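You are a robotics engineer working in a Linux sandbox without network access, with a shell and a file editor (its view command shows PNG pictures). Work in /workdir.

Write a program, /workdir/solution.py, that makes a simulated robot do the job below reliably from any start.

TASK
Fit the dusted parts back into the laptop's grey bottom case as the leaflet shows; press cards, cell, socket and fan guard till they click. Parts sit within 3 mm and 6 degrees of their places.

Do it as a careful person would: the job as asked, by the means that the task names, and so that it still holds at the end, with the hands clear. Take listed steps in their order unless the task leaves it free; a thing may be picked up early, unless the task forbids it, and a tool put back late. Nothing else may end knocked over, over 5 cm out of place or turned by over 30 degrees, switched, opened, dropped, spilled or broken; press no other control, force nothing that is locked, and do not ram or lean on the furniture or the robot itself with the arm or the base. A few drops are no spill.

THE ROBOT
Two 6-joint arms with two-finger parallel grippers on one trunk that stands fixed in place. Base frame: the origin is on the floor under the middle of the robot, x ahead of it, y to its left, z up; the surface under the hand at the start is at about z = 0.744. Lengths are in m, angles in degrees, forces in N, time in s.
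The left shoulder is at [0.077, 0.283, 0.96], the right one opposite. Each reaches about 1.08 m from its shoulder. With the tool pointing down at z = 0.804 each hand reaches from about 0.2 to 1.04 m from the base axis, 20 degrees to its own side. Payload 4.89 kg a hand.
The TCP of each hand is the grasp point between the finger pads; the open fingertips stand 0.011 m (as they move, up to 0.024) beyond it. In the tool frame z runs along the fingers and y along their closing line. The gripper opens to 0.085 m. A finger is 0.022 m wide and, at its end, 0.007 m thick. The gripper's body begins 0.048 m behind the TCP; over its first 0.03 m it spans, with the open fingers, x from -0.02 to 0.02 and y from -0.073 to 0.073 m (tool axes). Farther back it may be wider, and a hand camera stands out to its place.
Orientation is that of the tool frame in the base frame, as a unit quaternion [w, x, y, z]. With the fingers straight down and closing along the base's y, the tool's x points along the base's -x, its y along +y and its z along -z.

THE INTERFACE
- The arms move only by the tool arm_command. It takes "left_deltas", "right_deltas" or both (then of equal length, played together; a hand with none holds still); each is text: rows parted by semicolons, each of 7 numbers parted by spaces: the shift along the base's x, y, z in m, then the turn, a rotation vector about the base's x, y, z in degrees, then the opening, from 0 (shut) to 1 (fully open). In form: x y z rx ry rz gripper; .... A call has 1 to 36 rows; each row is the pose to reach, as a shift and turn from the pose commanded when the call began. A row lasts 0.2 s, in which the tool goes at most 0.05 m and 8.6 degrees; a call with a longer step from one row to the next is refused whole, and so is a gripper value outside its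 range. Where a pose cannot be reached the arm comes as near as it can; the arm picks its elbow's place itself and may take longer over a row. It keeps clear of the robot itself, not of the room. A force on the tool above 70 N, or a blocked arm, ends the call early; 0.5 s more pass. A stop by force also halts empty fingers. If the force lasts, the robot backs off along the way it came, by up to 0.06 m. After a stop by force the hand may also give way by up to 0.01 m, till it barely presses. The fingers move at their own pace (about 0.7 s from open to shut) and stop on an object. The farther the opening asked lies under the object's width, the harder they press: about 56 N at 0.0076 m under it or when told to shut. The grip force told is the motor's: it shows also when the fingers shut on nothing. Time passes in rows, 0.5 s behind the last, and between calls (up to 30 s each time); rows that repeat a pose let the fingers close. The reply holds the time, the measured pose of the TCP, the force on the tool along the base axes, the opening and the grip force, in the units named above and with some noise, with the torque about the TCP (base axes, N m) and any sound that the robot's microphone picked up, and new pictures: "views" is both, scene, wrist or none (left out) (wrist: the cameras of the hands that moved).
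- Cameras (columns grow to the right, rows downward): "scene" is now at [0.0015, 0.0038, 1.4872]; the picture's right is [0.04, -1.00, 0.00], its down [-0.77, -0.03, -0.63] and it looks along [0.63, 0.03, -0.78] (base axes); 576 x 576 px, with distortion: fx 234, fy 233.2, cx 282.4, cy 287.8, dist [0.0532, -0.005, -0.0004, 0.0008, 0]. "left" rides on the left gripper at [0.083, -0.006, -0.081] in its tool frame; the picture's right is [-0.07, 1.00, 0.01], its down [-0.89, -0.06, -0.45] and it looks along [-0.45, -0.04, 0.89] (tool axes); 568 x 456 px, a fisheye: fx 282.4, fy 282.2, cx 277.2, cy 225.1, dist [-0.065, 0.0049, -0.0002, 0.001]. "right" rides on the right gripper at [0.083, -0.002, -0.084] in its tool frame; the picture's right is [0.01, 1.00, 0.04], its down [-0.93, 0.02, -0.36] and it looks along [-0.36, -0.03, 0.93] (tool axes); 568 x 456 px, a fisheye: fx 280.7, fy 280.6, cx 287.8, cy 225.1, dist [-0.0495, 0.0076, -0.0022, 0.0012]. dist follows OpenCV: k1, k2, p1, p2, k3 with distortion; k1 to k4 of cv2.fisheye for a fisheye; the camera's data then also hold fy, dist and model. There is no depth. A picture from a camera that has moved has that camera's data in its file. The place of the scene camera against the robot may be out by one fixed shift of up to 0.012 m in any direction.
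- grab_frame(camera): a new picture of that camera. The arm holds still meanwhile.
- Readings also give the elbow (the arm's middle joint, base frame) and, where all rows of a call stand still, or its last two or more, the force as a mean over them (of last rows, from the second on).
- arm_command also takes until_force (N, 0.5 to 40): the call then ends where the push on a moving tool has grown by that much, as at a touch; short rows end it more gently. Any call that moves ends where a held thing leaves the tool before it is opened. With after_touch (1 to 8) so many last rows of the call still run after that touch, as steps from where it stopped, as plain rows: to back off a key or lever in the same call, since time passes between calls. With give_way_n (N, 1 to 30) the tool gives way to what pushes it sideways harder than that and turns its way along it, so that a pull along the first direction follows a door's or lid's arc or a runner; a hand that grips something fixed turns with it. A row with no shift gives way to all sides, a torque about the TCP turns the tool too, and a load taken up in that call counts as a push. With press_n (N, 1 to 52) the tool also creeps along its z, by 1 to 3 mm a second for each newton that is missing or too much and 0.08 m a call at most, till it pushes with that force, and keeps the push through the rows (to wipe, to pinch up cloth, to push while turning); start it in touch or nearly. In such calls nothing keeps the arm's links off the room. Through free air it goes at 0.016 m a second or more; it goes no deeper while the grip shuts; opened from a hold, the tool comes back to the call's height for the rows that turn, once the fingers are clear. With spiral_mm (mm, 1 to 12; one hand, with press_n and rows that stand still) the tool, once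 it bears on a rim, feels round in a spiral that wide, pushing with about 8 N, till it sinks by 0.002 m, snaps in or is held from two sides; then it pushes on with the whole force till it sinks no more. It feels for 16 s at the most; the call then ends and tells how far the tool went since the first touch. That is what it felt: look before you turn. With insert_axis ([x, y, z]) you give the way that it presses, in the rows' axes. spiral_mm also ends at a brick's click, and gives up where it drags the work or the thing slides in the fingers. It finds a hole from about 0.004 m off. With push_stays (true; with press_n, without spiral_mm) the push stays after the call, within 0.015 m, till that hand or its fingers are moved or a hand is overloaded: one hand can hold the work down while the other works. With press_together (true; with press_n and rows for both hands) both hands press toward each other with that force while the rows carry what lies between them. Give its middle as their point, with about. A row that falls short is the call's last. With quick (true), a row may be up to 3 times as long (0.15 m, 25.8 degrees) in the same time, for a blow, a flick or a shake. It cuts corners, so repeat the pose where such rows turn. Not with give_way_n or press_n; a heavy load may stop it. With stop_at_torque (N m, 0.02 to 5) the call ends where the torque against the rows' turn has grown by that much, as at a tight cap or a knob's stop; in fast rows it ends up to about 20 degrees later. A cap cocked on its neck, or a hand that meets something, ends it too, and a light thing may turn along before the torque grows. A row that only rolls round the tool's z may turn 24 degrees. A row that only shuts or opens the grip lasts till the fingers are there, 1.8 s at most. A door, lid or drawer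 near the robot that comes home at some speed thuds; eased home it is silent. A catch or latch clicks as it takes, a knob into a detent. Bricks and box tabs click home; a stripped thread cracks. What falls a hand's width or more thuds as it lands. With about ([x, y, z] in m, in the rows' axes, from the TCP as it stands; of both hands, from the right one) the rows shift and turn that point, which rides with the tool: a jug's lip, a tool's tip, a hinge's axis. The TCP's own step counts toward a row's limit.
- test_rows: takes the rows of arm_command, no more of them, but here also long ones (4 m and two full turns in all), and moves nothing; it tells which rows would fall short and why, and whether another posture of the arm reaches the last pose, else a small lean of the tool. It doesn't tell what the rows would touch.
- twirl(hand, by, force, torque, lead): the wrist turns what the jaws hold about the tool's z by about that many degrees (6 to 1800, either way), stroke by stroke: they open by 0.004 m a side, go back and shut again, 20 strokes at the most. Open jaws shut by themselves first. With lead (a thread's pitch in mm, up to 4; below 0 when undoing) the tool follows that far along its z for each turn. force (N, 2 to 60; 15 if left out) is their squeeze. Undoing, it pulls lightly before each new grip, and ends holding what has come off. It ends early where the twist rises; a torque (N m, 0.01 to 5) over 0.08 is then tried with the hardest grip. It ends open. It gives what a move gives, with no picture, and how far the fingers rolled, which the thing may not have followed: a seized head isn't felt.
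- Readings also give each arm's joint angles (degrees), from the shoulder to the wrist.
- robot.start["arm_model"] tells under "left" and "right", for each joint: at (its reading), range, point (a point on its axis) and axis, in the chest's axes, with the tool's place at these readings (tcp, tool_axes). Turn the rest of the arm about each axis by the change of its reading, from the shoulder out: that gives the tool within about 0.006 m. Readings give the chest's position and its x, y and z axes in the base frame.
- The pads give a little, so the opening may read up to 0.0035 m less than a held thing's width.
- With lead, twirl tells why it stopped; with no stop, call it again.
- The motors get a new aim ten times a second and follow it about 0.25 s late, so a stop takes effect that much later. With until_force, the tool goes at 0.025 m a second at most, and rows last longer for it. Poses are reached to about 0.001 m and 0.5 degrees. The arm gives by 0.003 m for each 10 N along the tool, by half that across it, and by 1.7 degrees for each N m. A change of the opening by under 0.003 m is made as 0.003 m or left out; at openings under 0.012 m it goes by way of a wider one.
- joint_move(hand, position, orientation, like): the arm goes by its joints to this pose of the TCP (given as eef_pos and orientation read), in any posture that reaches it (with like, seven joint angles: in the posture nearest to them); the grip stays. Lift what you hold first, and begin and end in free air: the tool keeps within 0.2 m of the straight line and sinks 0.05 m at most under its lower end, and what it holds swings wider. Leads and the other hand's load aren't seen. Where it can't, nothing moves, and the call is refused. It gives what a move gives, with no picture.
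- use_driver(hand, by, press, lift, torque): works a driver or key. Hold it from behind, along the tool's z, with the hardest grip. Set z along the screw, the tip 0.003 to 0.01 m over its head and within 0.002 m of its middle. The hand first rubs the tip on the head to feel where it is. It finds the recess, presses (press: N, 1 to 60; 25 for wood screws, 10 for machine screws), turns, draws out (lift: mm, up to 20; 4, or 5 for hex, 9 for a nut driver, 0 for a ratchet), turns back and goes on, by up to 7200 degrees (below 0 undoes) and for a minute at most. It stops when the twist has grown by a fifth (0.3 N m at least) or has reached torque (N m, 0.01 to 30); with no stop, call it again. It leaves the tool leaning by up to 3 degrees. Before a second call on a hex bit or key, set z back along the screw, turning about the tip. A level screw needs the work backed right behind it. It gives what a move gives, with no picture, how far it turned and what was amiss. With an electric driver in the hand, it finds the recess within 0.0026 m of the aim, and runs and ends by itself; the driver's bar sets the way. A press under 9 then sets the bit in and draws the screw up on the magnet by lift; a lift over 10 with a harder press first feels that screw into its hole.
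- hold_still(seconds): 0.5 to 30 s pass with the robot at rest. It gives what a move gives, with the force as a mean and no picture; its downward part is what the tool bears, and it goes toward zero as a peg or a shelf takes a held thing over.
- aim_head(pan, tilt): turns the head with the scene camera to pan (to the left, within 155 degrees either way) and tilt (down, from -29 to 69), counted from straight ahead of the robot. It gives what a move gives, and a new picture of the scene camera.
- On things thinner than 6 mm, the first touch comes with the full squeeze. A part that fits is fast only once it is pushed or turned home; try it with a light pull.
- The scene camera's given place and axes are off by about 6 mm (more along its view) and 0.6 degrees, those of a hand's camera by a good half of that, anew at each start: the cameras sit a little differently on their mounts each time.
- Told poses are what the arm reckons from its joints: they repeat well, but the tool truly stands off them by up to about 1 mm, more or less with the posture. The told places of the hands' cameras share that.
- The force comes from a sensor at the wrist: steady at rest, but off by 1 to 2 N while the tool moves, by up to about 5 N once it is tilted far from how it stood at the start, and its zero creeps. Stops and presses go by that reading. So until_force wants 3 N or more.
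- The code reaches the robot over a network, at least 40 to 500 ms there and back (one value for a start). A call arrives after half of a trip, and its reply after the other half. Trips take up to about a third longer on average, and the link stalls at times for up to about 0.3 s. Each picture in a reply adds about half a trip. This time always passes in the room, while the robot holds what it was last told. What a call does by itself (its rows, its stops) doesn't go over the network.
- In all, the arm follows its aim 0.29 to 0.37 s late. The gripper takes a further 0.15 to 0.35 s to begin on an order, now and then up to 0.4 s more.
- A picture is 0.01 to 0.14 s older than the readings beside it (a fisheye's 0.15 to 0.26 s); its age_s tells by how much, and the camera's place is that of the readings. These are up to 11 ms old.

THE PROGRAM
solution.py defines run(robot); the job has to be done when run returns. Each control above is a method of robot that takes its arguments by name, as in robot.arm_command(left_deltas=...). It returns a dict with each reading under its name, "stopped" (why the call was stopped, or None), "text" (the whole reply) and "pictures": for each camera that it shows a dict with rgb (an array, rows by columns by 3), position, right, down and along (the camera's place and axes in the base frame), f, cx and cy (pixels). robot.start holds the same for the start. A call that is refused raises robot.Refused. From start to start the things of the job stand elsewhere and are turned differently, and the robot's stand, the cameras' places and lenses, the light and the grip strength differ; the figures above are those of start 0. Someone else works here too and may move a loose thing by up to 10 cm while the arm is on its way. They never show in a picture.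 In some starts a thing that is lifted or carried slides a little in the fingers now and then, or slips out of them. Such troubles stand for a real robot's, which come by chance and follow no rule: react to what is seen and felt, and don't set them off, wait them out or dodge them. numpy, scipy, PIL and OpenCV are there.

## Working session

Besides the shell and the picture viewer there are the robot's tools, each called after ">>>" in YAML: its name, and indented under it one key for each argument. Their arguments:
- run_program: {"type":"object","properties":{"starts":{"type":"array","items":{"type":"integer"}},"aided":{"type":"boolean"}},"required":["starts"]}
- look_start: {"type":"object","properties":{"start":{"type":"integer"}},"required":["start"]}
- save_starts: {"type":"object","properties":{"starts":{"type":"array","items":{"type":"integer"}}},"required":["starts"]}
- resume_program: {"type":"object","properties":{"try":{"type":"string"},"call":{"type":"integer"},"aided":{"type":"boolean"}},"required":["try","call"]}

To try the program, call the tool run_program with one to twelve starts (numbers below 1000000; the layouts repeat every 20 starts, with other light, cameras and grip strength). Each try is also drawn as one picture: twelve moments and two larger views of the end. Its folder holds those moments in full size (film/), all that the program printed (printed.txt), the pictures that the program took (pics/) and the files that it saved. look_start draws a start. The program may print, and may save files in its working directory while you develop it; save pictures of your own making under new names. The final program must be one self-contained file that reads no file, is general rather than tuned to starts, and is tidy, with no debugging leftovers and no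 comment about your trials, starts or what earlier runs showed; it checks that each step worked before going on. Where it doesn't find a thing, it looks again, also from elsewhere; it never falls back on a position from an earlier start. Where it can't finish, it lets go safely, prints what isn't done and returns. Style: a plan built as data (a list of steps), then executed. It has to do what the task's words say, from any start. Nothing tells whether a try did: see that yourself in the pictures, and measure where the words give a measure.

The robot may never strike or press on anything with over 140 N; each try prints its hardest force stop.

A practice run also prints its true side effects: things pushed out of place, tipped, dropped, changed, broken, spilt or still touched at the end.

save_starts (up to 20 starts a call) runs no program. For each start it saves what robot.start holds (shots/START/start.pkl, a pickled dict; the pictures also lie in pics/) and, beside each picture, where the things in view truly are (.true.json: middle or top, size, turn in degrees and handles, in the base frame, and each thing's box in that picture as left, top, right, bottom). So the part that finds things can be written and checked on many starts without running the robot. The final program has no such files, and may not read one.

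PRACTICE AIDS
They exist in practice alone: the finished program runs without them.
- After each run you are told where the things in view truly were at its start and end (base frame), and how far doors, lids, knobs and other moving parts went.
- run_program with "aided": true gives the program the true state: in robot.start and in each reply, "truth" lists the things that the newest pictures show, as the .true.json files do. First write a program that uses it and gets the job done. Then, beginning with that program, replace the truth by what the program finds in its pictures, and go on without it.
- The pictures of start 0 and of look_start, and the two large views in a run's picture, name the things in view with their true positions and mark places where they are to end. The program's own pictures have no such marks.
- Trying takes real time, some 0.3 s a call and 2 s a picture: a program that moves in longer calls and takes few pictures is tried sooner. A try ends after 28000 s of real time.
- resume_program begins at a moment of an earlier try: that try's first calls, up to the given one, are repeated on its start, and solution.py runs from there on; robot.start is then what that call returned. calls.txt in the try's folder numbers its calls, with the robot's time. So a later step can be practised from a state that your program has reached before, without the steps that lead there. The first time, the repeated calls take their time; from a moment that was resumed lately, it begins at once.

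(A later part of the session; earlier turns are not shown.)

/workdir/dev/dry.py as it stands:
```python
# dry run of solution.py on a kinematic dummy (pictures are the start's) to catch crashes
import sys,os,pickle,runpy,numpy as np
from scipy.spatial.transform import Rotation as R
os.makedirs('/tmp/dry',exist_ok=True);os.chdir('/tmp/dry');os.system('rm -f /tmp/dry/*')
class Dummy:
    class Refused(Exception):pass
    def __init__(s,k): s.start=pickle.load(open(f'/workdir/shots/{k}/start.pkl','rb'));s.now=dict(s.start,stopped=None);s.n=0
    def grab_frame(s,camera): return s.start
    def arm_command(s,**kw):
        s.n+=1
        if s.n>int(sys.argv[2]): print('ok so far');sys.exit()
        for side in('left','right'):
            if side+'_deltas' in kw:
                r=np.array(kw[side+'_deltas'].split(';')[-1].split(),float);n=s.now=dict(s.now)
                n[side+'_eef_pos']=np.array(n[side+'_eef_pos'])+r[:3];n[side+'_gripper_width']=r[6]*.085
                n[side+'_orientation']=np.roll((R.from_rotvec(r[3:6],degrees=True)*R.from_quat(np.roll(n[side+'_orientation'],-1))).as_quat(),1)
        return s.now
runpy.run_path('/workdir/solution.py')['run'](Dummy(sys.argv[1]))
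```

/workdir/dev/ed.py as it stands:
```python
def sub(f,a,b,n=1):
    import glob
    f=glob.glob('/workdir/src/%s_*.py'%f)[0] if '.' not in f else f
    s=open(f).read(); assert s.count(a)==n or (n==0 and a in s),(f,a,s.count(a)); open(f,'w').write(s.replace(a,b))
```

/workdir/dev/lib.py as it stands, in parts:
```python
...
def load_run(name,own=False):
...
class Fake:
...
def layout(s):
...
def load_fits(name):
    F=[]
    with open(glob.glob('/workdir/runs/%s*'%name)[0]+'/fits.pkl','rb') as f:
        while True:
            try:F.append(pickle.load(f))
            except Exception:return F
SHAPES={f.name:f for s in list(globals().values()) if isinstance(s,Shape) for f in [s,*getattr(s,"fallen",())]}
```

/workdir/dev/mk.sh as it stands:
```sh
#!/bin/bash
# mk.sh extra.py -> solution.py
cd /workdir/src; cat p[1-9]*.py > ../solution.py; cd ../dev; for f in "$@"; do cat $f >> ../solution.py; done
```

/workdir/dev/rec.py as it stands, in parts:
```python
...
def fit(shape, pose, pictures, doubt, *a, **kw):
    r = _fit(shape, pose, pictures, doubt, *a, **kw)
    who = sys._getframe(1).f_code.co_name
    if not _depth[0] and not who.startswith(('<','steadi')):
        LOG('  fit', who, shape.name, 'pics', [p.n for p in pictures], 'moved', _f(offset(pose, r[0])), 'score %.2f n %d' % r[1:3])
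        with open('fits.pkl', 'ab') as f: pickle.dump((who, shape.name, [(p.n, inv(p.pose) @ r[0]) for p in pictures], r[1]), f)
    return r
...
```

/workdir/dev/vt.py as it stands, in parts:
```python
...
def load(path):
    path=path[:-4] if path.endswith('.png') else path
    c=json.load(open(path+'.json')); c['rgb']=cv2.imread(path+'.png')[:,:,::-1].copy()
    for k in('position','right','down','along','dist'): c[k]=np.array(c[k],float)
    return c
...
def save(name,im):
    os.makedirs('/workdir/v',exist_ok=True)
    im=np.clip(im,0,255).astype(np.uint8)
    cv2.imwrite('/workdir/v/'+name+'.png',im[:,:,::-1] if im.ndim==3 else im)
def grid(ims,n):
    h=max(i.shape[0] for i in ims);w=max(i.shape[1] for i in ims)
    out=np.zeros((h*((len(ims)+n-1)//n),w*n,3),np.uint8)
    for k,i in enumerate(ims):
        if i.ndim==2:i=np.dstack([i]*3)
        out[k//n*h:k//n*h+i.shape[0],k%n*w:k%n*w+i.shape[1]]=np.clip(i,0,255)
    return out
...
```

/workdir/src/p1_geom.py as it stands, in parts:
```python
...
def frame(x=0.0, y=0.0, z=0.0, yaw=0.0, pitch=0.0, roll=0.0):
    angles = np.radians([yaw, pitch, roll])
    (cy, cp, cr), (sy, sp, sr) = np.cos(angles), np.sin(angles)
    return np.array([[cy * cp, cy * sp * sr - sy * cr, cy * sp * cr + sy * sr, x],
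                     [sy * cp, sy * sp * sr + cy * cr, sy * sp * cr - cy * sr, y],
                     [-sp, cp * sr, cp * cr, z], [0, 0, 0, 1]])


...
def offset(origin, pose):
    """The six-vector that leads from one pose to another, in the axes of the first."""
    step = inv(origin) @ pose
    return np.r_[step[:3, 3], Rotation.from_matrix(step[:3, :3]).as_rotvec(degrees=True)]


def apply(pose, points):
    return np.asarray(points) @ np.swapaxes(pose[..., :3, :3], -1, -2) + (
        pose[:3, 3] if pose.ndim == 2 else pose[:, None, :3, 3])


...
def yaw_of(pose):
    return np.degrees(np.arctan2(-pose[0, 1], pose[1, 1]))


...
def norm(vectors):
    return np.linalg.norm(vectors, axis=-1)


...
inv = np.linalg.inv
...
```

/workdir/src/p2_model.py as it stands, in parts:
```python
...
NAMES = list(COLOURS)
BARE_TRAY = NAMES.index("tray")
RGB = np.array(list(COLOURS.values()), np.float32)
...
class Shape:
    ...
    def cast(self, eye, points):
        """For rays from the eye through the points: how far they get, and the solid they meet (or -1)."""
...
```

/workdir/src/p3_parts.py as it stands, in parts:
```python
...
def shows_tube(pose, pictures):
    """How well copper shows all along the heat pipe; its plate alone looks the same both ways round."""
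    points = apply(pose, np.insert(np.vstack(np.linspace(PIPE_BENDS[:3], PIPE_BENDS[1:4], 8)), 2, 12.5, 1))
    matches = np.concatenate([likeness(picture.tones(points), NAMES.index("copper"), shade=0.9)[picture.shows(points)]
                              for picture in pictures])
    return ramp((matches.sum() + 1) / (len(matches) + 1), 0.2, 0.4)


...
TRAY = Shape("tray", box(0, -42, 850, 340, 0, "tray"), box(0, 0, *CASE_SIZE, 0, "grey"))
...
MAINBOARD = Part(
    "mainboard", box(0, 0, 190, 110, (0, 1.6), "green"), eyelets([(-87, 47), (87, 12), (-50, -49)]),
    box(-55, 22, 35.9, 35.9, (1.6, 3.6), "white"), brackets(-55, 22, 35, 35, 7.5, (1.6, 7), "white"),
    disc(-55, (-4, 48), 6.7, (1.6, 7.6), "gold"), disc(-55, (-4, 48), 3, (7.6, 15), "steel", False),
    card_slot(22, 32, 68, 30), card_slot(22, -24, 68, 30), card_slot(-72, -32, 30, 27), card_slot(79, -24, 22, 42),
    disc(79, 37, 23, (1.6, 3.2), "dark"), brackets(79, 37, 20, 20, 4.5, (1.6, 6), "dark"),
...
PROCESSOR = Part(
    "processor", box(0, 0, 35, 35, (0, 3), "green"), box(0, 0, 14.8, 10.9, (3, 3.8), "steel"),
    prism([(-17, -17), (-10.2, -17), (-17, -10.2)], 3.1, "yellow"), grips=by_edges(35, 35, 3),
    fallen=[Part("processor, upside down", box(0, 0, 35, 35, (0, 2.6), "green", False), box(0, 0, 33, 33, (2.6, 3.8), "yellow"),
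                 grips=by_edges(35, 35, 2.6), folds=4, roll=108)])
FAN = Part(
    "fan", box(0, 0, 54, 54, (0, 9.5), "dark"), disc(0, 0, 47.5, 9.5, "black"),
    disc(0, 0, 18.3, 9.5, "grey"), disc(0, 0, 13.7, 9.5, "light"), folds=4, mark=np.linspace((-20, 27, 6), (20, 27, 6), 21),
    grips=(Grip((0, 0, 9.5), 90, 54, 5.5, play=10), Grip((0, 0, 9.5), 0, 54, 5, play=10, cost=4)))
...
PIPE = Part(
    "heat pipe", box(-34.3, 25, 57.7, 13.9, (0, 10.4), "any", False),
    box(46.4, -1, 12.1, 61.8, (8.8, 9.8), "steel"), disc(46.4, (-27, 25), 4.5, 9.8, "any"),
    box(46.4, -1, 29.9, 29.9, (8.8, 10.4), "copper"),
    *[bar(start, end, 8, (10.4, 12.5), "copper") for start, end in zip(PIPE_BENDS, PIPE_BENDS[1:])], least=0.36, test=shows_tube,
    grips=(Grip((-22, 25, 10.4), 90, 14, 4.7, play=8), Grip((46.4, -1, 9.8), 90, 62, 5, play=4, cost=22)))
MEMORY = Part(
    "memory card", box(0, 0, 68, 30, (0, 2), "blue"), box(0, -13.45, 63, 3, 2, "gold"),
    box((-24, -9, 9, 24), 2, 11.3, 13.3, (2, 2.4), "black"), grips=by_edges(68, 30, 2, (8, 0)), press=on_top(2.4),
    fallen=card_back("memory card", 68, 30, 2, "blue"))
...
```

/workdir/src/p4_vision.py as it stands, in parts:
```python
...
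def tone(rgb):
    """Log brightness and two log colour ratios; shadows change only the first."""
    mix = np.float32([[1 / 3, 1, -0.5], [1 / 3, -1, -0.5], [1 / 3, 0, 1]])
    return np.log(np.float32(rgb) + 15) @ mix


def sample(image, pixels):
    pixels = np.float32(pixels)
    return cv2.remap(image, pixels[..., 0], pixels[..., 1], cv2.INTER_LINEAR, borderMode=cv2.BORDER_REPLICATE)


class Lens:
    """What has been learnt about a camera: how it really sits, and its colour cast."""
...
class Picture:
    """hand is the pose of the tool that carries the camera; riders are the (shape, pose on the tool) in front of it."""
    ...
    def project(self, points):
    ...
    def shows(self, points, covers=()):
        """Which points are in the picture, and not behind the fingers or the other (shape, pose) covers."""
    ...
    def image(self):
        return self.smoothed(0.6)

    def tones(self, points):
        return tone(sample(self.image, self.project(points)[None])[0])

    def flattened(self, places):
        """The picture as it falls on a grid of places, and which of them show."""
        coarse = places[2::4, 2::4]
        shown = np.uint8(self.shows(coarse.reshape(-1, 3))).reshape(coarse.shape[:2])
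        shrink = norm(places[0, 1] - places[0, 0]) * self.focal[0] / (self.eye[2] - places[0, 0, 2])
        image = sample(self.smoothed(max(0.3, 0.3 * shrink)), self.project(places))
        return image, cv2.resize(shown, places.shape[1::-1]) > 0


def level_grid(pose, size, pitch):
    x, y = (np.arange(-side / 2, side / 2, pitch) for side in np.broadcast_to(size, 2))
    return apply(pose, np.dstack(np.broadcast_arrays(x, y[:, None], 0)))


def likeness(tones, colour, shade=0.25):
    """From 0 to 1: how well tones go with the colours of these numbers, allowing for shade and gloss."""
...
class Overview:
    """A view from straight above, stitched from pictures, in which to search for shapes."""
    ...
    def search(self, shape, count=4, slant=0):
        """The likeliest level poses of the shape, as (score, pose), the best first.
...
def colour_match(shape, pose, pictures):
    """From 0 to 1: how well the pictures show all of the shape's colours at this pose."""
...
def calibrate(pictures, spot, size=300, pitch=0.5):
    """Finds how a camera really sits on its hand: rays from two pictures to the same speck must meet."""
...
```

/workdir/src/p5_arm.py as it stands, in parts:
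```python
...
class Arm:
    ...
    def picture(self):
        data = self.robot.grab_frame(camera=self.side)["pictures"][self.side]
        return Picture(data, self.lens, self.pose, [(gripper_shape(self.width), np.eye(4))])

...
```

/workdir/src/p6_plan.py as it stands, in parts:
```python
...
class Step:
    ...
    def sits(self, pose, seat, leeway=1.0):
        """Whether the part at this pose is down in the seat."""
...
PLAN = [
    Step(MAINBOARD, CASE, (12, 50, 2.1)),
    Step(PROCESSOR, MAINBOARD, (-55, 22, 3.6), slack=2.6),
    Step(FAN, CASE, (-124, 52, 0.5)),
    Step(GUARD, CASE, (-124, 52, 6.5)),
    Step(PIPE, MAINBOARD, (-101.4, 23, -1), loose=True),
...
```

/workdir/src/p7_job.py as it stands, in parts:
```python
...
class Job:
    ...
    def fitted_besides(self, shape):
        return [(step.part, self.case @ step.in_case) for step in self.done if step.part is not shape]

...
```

```bash
cd /workdir/dev; cat > t49.py <<'E'
from lib import *
from multiprocessing import Pool
def one(s):
    st=Fake(s).start
    scene = Picture(st["pictures"]["scene"], Lens())
    f = Overview([scene], frame(800, 0, 750, -90), (1500, 800), 6).search(TRAY)
    try: case,_=layout(s);e=offset(case,f[0][1])
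    except Exception: e=np.zeros(6)
    sh=[]
    for c in ('left','right'):
        g=cv2.GaussianBlur(np.float32(st['pictures'][c]['rgb']).mean(2),(0,0),.7);G=lambda g:np.percentile(np.hypot(*np.gradient(g))[60:400,100:470],99.5)
        sh.append(G(g)/G(cv2.GaussianBlur(g,(0,0),2)))
    return [s,*[np.median(st['pictures'][c]['rgb'][60:330,100:470]) for c in('left','right','scene')],f[0][0],norm(e[:2]),abs(e[5]),*sh]
with Pool(8) as p: R=np.array(p.map(one,[int(x) for x in os.listdir('../shots')]))
print(len(R))
for k,n in enumerate(['left','right','scene','trayscore','err','yawerr','sharpL','sharpR'],1):
    o=np.argsort(R[:,k]);print(n,'med %.2f'%np.median(R[:,k]),' '.join('%d:%.3g'%(R[i,0],R[i,k]) for i in [*o[:5],*o[-7:]]))
E
python t49.py
```

```text
160
left med 130.00 2045:82 2027:91 12:98 2081:100 2003:101 2111:162 2105:163 2083:163 2069:182 1206:187 2075:192 166:254
right med 128.00 2065:97 2010:98 2003:98 2007:100 2049:102 1206:158 2113:161 2039:162 2090:164 8:166 141:167 2042:172
scene med 98.50 2091:54 2043:55 1026:77 2003:78 2:78 1006:121 2027:121 2029:122 2042:122 141:127 2008:128 2106:130
trayscore med 0.62 2105:0.347 2090:0.398 2055:0.474 2070:0.496 2108:0.509 0:0.686 2111:0.687 1226:0.689 2079:0.7 2057:0.702 2061:0.721 2011:0.722
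err med 15.59 11:3.54 2011:3.54 10:4.34 2050:4.34 2002:4.47 1146:41.4 2021:42.2 2062:42.3 2116:46.1 2110:46.6 2090:97.2 2105:288
yawerr med 0.58 1246:0.00522 2106:0.00522 106:0.00522 1046:0.00522 1206:0.00522 2067:2.44 7:2.44 2098:2.51 2078:2.51 18:2.51 2105:178 2090:179
sharpL med 2.06 1166:1.57 2008:1.64 3:1.7 2082:1.71 2039:1.73 2045:2.26 2117:2.28 2086:2.28 7:2.29 106:2.31 2073:2.32 1:2.33
sharpR med 2.02 5:1.65 2081:1.67 1226:1.69 1106:1.7 2082:1.7 1026:2.27 2075:2.29 2045:2.29 2056:2.3 2103:2.31 2059:2.33 2016:2.34
```

```bash
cd /workdir/dev; cat > t50.py <<'E'
from lib import *
ims=[]
for s in [2105,2090,2055,2070,2091,2043]:
    st=Fake(s).start;im=st['pictures']['scene']['rgb'];ims.append(cv2.resize(im,(430,430)));cv2.putText(ims[-1],str(s),(4,14),0,.5,(255,255,0));print(s,st.get('head pan, tilt'))
save('a',grid(ims,3))
E
python t50.py
```

```text
2105 [-5.9, 45.0]
2090 [-0.8, 54.0]
2055 [3.1, 45.6]
2070 [-9.8, 33.8]
2091 [-3.2, 45.9]
2043 [-7.8, 37.1]
```

View /workdir/v/a.png

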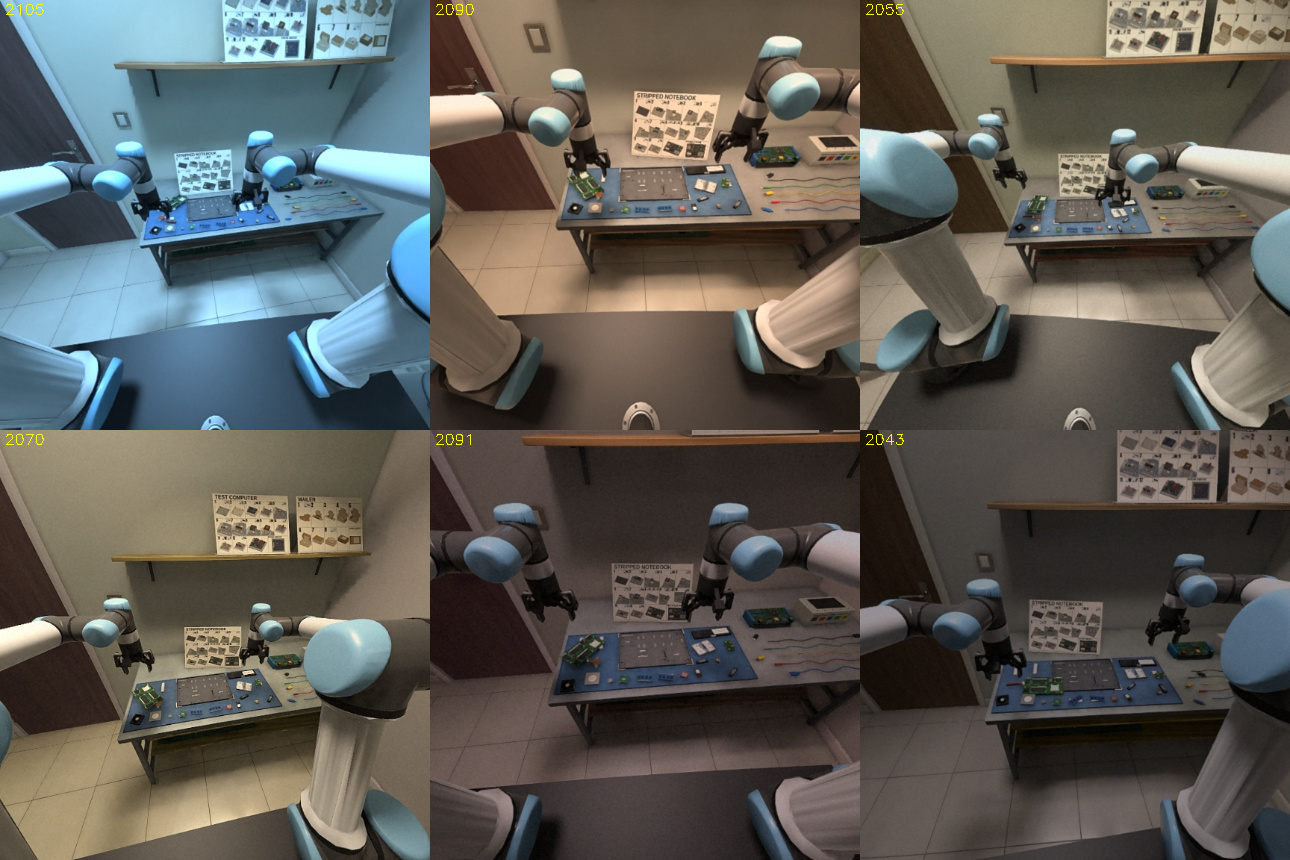

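```bash
cd /workdir/dev; cat > t48.py <<'E'
from lib import *
from multiprocessing import Pool
def one(d):
    P=load_run(d.split('/')[-1]);o=[]
    case=pickle.load(open(d+'/state_p.pkl','rb'))['case']
    for side in ('left','right'):
        Q=[p for p in P if p.side==side][:12];old=Q[0].lens.gain;Q[0].lens.gain=np.ones(3,np.float32)
        px=np.vstack([im[sh] for im,sh in (p.flattened(level_grid(case@frame(20,15),(240,150),4)) for p in Q)])
        grey=np.median(px,0)
        tr=np.vstack([im[sh] for im,sh in (p.flattened(level_grid(case@frame(0,-42,-4.5),(840,330),4)) for p in Q)])
        t=tone(tr*grey.mean()/grey);tr=np.median(tr[likeness(t,BARE_TRAY,shade=2)>.3],0)
        o.append(np.r_[grey.mean(),tone(tr*old)-tone(RGB)[BARE_TRAY],tone(tr*110/grey)-tone(RGB)[BARE_TRAY]])
    return o
with Pool(8) as p: R=np.vstack(p.map(one,sorted(glob.glob('/workdir/runs/053*')+glob.glob('/workdir/runs/050*')+glob.glob('/workdir/runs/039*'))))
print(np.percentile(R,[0,10,50,90,100],axis=0));print(R.std(0))
E
python t48.py
```

```text
[[ 86.23  -0.37  -0.01  -0.31  -0.35  -0.01  -0.29]
 [103.46  -0.24   0.03  -0.16  -0.27   0.04  -0.16]
 [118.38  -0.11   0.08  -0.12  -0.18   0.08  -0.13]
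 [136.69   0.01   0.14  -0.06  -0.1    0.13  -0.07]
 [241.23   0.58   0.16  -0.01   0.02   0.16  -0.01]]
[19.9   0.13  0.04  0.04  0.07  0.04  0.04]
```

```bash
cd /workdir/dev; python - <<'E'
from ed import sub
sub('p4','''    """What has been learnt about a camera: how it really sits, and its colour cast."""
''','''    """What has been learnt about a camera: how it really sits, its exposure and its colour cast."""
''')
sub('p4','''        self.gain = np.ones(3, np.float32)
''','''        self.gain = np.ones(3, np.float32)

    def balance(self, pixels, grey):
        """Sets the gain so that the middle of these pixels' colours becomes this grey."""
        self.gain *= grey / np.maximum(np.median(pixels.reshape(-1, 3), 0), 1)
''')
sub('p7','''            score, pose = Overview([scene], frame(800, 0, 750, -90), (1500, 800), 6).search(TRAY)[0]
            if score > 0.4:
                return pose
''','''            scene.lens.balance(scene.rgb, 90)
            for score, pose in Overview([scene], frame(800, 0, 750, -90), (1500, 800), 6).search(TRAY):
                if score > 0.4 - 0.1 * bool(pan) and pose[0, 1] > 0.5:
                    return pose
''')
sub('p7','''            calibrate(pictures, apply(self.case, (side * 250, -40, 10)), 340, 0.55)
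            grey = np.median(pictures[0].flattened(level_grid(self.case, 150, 4))[0], (0, 1))
            arm.lens.gain = np.float32(grey.mean() / grey)
''','''            floors = [picture.flattened(level_grid(self.case, (220, 140), 4)) for picture in pictures]
            arm.lens.balance(np.vstack([image[shown] for image, shown in floors]), 118)
            calibrate(pictures, apply(self.case, (side * 250, -40, 10)), 340, 0.55)
''')
E
cat > t49.py <<'E'
from lib import *
from multiprocessing import Pool
def one(s):
    st=Fake(s).start;o=[s]
    try: case,_=layout(s)
    except Exception: case=None
    for g in (70,80,90,105):
        scene = Picture(st["pictures"]["scene"], Lens());scene.lens.balance(scene.rgb,g)
        f = [x for x in Overview([scene], frame(800, 0, 750, -90), (1500, 800), 6).search(TRAY,6) if x[1][0,1]>.5]+[(0,0)]
        e=offset(case,f[0][1]) if case is not None else np.zeros(6)
        o+=[f[0][0],f[1][0],norm(e[:2])]
    return o
with Pool(8) as p: R=np.array(p.map(one,[int(x) for x in os.listdir('../shots')]))
for k in range(1,R.shape[1]):
    o=np.argsort(R[:,k]);print(['err','score','second'][k%3],'med %.2f'%np.median(R[:,k]),' '.join('%d:%.3g'%(R[i,0],R[i,k]) for i in (o[:5] if k%3==1 else o[-4:])))
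E
python t49.py
```

```text
score med 0.60 5:0.492 2021:0.513 2105:0.515 2055:0.528 2065:0.529
second med 0.36 2064:0.394 2030:0.395 2118:0.395 2087:0.398
err med 14.89 2021:42.2 2062:42.3 2116:46.1 2110:46.6
score med 0.63 2021:0.537 5:0.541 2055:0.546 2105:0.548 2016:0.558
second med 0.37 2118:0.404 2087:0.406 2030:0.406 2064:0.408
err med 15.59 2021:42.2 2062:42.3 2116:46.1 2110:46.6
score med 0.65 2021:0.55 2055:0.556 2105:0.564 2016:0.571 2:0.571
second med 0.38 2087:0.408 2118:0.408 2030:0.411 2064:0.415
err med 15.59 2021:42.2 2062:42.3 2116:46.1 2110:46.6
score med 0.66 2021:0.559 2055:0.565 2:0.577 2105:0.577 2016:0.578
second med 0.38 2041:0.411 2030:0.413 2064:0.419 1006:0.42
err med 15.16 2021:42.2 2062:42.3 2116:46.1 2110:46.6
```

```bash
cd /workdir/dev; python - <<'E'
from ed import sub
sub('p7','for pan in (None, 0, 30, -30):','for pan, least in ((None, 0.47), (0, 0.45), (30, 0.4), (-30, 0.35)):')
sub('p7','scene.rgb, 90)','scene.rgb, 100)')
sub('p7','if score > 0.4 - 0.1 * bool(pan) and pose[0, 1] > 0.5:','if score > least and abs(yaw_of(pose) + 90) < 60:')
sub('p4','''    return np.where(peak > 0, place, 0), strength, np.c_[shift, np.radians(np.cross(points, shift))], among
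''','''    seen = (profile / picture.lens.gain)[:, abs(steps) < 2].min((1, 2)) < GLARE
    return np.where(peak > 0, place, 0)[seen], strength[seen], np.c_[shift, np.radians(np.cross(points, shift))][seen]
''')
sub('p4','np.zeros((0, 6)), among\n','np.zeros((0, 6))\n')
sub('p4','reach, covers)[:3] for','reach, covers) for')
sub('p4','''vision

def tone''','''vision

GLARE = 225             # from this brightness in all colours on, a picture shows no edges


def tone''')
E
cat > t51.py <<'E'
from lib import *
import lib
run=sys.argv[1];P=load_run(run);F=load_fits(run);d=glob.glob('/workdir/runs/%s*'%run)[0]
case=pickle.load(open(d+'/state_p.pkl','rb'))['case']
for side in ('left','right'):
    Q=[p for p in P if p.side==side][:12];Q[0].lens.gain=np.ones(3,np.float32)
    Q[0].lens.balance(np.vstack([im[sh] for im,sh in (p.flattened(level_grid(case,(220,140),4)) for p in Q)]),118)
for who,name,ps,sc in F:
    if who in('pick','check') or who=='measure' and sc>.5:
        pics=[P[n] for n,_ in ps];T=pics[0].pose@ps[0][1];o=[]
        if pics[0].side!='left':continue
        for g in (999,240,225,200):
            lib.GLARE=g;r=fit(SHAPES[name],T,pics,(3,3,3,3,3,4),7);o.append('%.2f/%d'%r[1:])
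        print(who,name,ps[0][0],'%.2f'%sc,*o,'c %.2f'%colour_match(SHAPES[name],T,pics),'test %.2f'%SHAPES[name].test(T,pics))
bench=Overview(P[:4]+[p for p in P if p.side=='left'][:4],case@frame(0,-40,6),(1140,570),1.5)
for part in (MAINBOARD,PROCESSOR,FAN,PIPE,MEMORY): print(part.name,[('%.2f'%s,np.round((inv(case)@T)[:2,3])) for s,T in bench.search(part,3)])
E
python t51.py 053_start166
```

```text
measure mainboard 30 0.60 0.55/1067 0.57/1029 0.58/1003 0.60/946 c 0.79 test 1.00
measure mainboard 30 0.60 0.55/1067 0.57/1029 0.58/1003 0.60/946 c 0.79 test 1.00
measure mainboard 30 0.60 0.55/1067 0.57/1029 0.58/1003 0.60/946 c 0.79 test 1.00
pick mainboard 32 0.71 0.67/780 0.69/759 0.69/753 0.70/745 c 0.77 test 1.00
measure mainboard 35 0.74 0.66/758 0.66/757 0.66/756 0.66/750 c 0.70 test 1.00
pick mainboard 37 0.71 0.67/777 0.68/765 0.68/758 0.69/749 c 0.77 test 1.00
check mainboard 42 0.68 0.63/838 0.63/832 0.64/829 0.64/825 c 0.77 test 1.00
measure processor 76 0.76 0.68/284 0.68/284 0.68/284 0.69/277 c 0.92 test 1.00
measure processor 76 0.55 0.47/284 0.49/272 0.51/265 0.51/262 c 0.42 test 1.00
measure processor 76 0.72 0.63/284 0.63/284 0.63/284 0.64/277 c 0.44 test 1.00
pick processor 78 0.51 0.45/284 0.53/242 0.60/207 0.68/175 c 0.82 test 1.00
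check processor 82 0.48 0.43/284 0.47/259 0.52/230 0.64/175 c 0.74 test 1.00
measure fan 86 0.80 0.74/402 0.76/389 0.77/386 0.77/386 c 0.93 test 1.00
pick fan 90 0.83 0.75/402 0.75/402 0.75/402 0.75/402 c 0.91 test 1.00
measure fan 92 0.77 0.69/402 0.69/402 0.69/402 0.69/402 c 0.92 test 1.00
pick fan 96 0.75 0.67/402 0.67/402 0.67/402 0.67/402 c 0.91 test 1.00
check fan 101 0.78 0.71/402 0.71/402 0.71/402 0.71/402 c 0.94 test 1.00
measure fan guard 105 0.68 0.67/264 0.73/241 0.73/240 0.75/225 c 0.89 test 1.00
measure fan guard 105 0.68 0.67/264 0.73/241 0.73/240 0.75/225 c 0.89 test 1.00
measure fan guard 105 0.68 0.67/264 0.73/241 0.73/240 0.75/225 c 0.89 test 1.00
pick fan guard 107 0.71 0.69/264 0.75/241 0.75/240 0.76/233 c 0.88 test 1.00
check fan guard 111 0.86 0.84/264 0.84/264 0.84/264 0.84/264 c 0.80 test 1.00
measure heat pipe 113 0.57 0.53/268 0.53/268 0.55/262 0.58/236 c 0.65 test 0.54
pick heat pipe 115 0.46 0.41/267 0.44/251 0.47/238 0.58/155 c 0.36 test 0.00
check heat pipe 119 0.39 0.37/265 0.45/211 0.48/196 0.54/172 c 0.35 test 0.00
pick memory card 146 0.59 0.55/434 0.60/399 0.62/387 0.66/352 c 0.66 test 1.00
check memory card 150 0.66 0.60/434 0.64/406 0.66/396 0.72/343 c 0.62 test 1.00
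measure cell 160 0.80 0.80/92 0.80/92 0.80/92 0.80/92 c 0.89 test 1.00
pick wireless card 178 0.49 0.46/296 0.59/232 0.65/204 0.81/139 c 0.75 test 1.00
check wireless card 182 0.57 0.52/296 0.52/291 0.53/284 0.56/258 c 0.70 test 1.00
mainboard [('0.53', array([-255., -139.])), ('0.34', array([-255., -139.])), ('0.31', array([-195., -199.]))]
processor [('0.66', array([-135., -172.])), ('0.61', array([-135., -172.])), ('0.56', array([-135., -172.]))]
fan [('0.74', array([-384.,  -43.])), ('0.49', array([138., -88.])), ('0.48', array([138.,  89.]))]
heat pipe [('0.46', array([-243.,  -61.])), ('0.32', array([-195.,  -16.])), ('0.31', array([-150.,  -61.]))]
memory card [('0.54', array([  42., -175.])), ('0.48', array([ -60., -169.])), ('0.41', array([ -60., -172.]))]
```

```bash
cd /workdir/dev; python - <<'E'
from ed import sub
sub('p4','GLARE = 225             # from this brightness in all colours on, a picture shows no edges','''GLARE = 205             # from this brightness in all colours on, a picture's edges are washed out,
CLIPPING = 240          # and from this in one colour on, its hues''')
sub('p4','''    def flattened(self''','''    def clipped(self, points):
        return sample(self.rgb, self.project(points)[None])[0] > CLIPPING

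    def flattened(self''')
sub('p3','''    matches = np.concatenate([likeness(picture.tones(points), NAMES.index("copper"), shade=0.9)[picture.shows(points)]
                              for picture in pictures])
''','''    tones = np.vstack([picture.tones(points)[picture.shows(points) & ~picture.clipped(points)[:, 0]] for picture in pictures])
    matches = likeness(tones, NAMES.index("copper"), shade=0.9)
''')
E
python t51.py 053_start166 | grep pipe; ./mk.sh rec.py; python dry.py 2105 12 | tail -3
```

```text
measure heat pipe 113 0.57 0.53/268 0.53/268 0.55/262 0.58/236 c 0.65 test 1.00
pick heat pipe 115 0.46 0.41/267 0.44/251 0.47/238 0.58/155 c 0.36 test 1.00
check heat pipe 119 0.39 0.37/265 0.45/211 0.48/196 0.54/172 c 0.35 test 1.00
heat pipe [('0.46', array([-243.,  -61.])), ('0.32', array([-195.,  -16.])), ('0.31', array([-150.,  -61.]))]
ok so far
```

```bash
cd /workdir/dev; cat > t52.py <<'E'
from lib import *
from multiprocessing import Pool
def one(d):
    run=d.split('/')[-1];P=load_run(run);F=load_fits(run);case=pickle.load(open(d+'/state_15.pkl','rb'))['case']
    pics=[P[n] for n,_ in [f for f in F if f[0]=='review'][0][2]]
    job=Job.__new__(Job);job.case=case;job.done=PLAN[:];o=[]
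    for step in [s for s in PLAN if s.loose]:
        seat=job.seat(step,pics);r=[]
        for doubt,reach in (((3,3,3,3,3,4),7),((3,3,1,1,1,4),7),((3,3,1,1,1,4),4),((3,3,.6,1,1,4),4)):
            pose,score,_=fit(step.part,seat,pics,doubt,reach,job.fitted_besides(step.part))
            r+=[next(l for l in np.arange(.05,9,.05) if step.sits(pose,seat,l)),score]
        o.append(r)
    return o
with Pool(8) as p: R=np.array(p.map(one,sorted(glob.glob('/workdir/runs/053*')+glob.glob('/workdir/runs/039*'))))
print(R.max(0)[:,::2]);print(R.min(0)[:,1::2])
E
python t52.py
```

```text
[[0.55 0.55 0.55 0.6 ]
 [0.5  0.45 0.45 0.45]
 [0.45 0.45 0.45 0.45]
 [0.55 0.45 0.45 0.45]
 [2.1  0.6  0.6  0.45]
 [1.55 0.65 0.65 0.4 ]]
[[0.58 0.58 0.58 0.58]
 [0.56 0.56 0.56 0.56]
 [0.79 0.79 0.79 0.79]
 [0.6  0.6  0.6  0.6 ]
 [0.57 0.55 0.55 0.55]
 [0.54 0.53 0.53 0.53]]
```

```bash
cd /workdir/dev; python - <<'E'
from ed import sub
sub('p7','(3, 3, 3, 3, 3, 4), 7, self.fitted_besides(step.part))','(3, 3, 1, 1, 1, 4), 7, self.fitted_besides(step.part))')
E
./mk.sh rec.py; cp -r ../src src_v2
```

```text
(no output)
```

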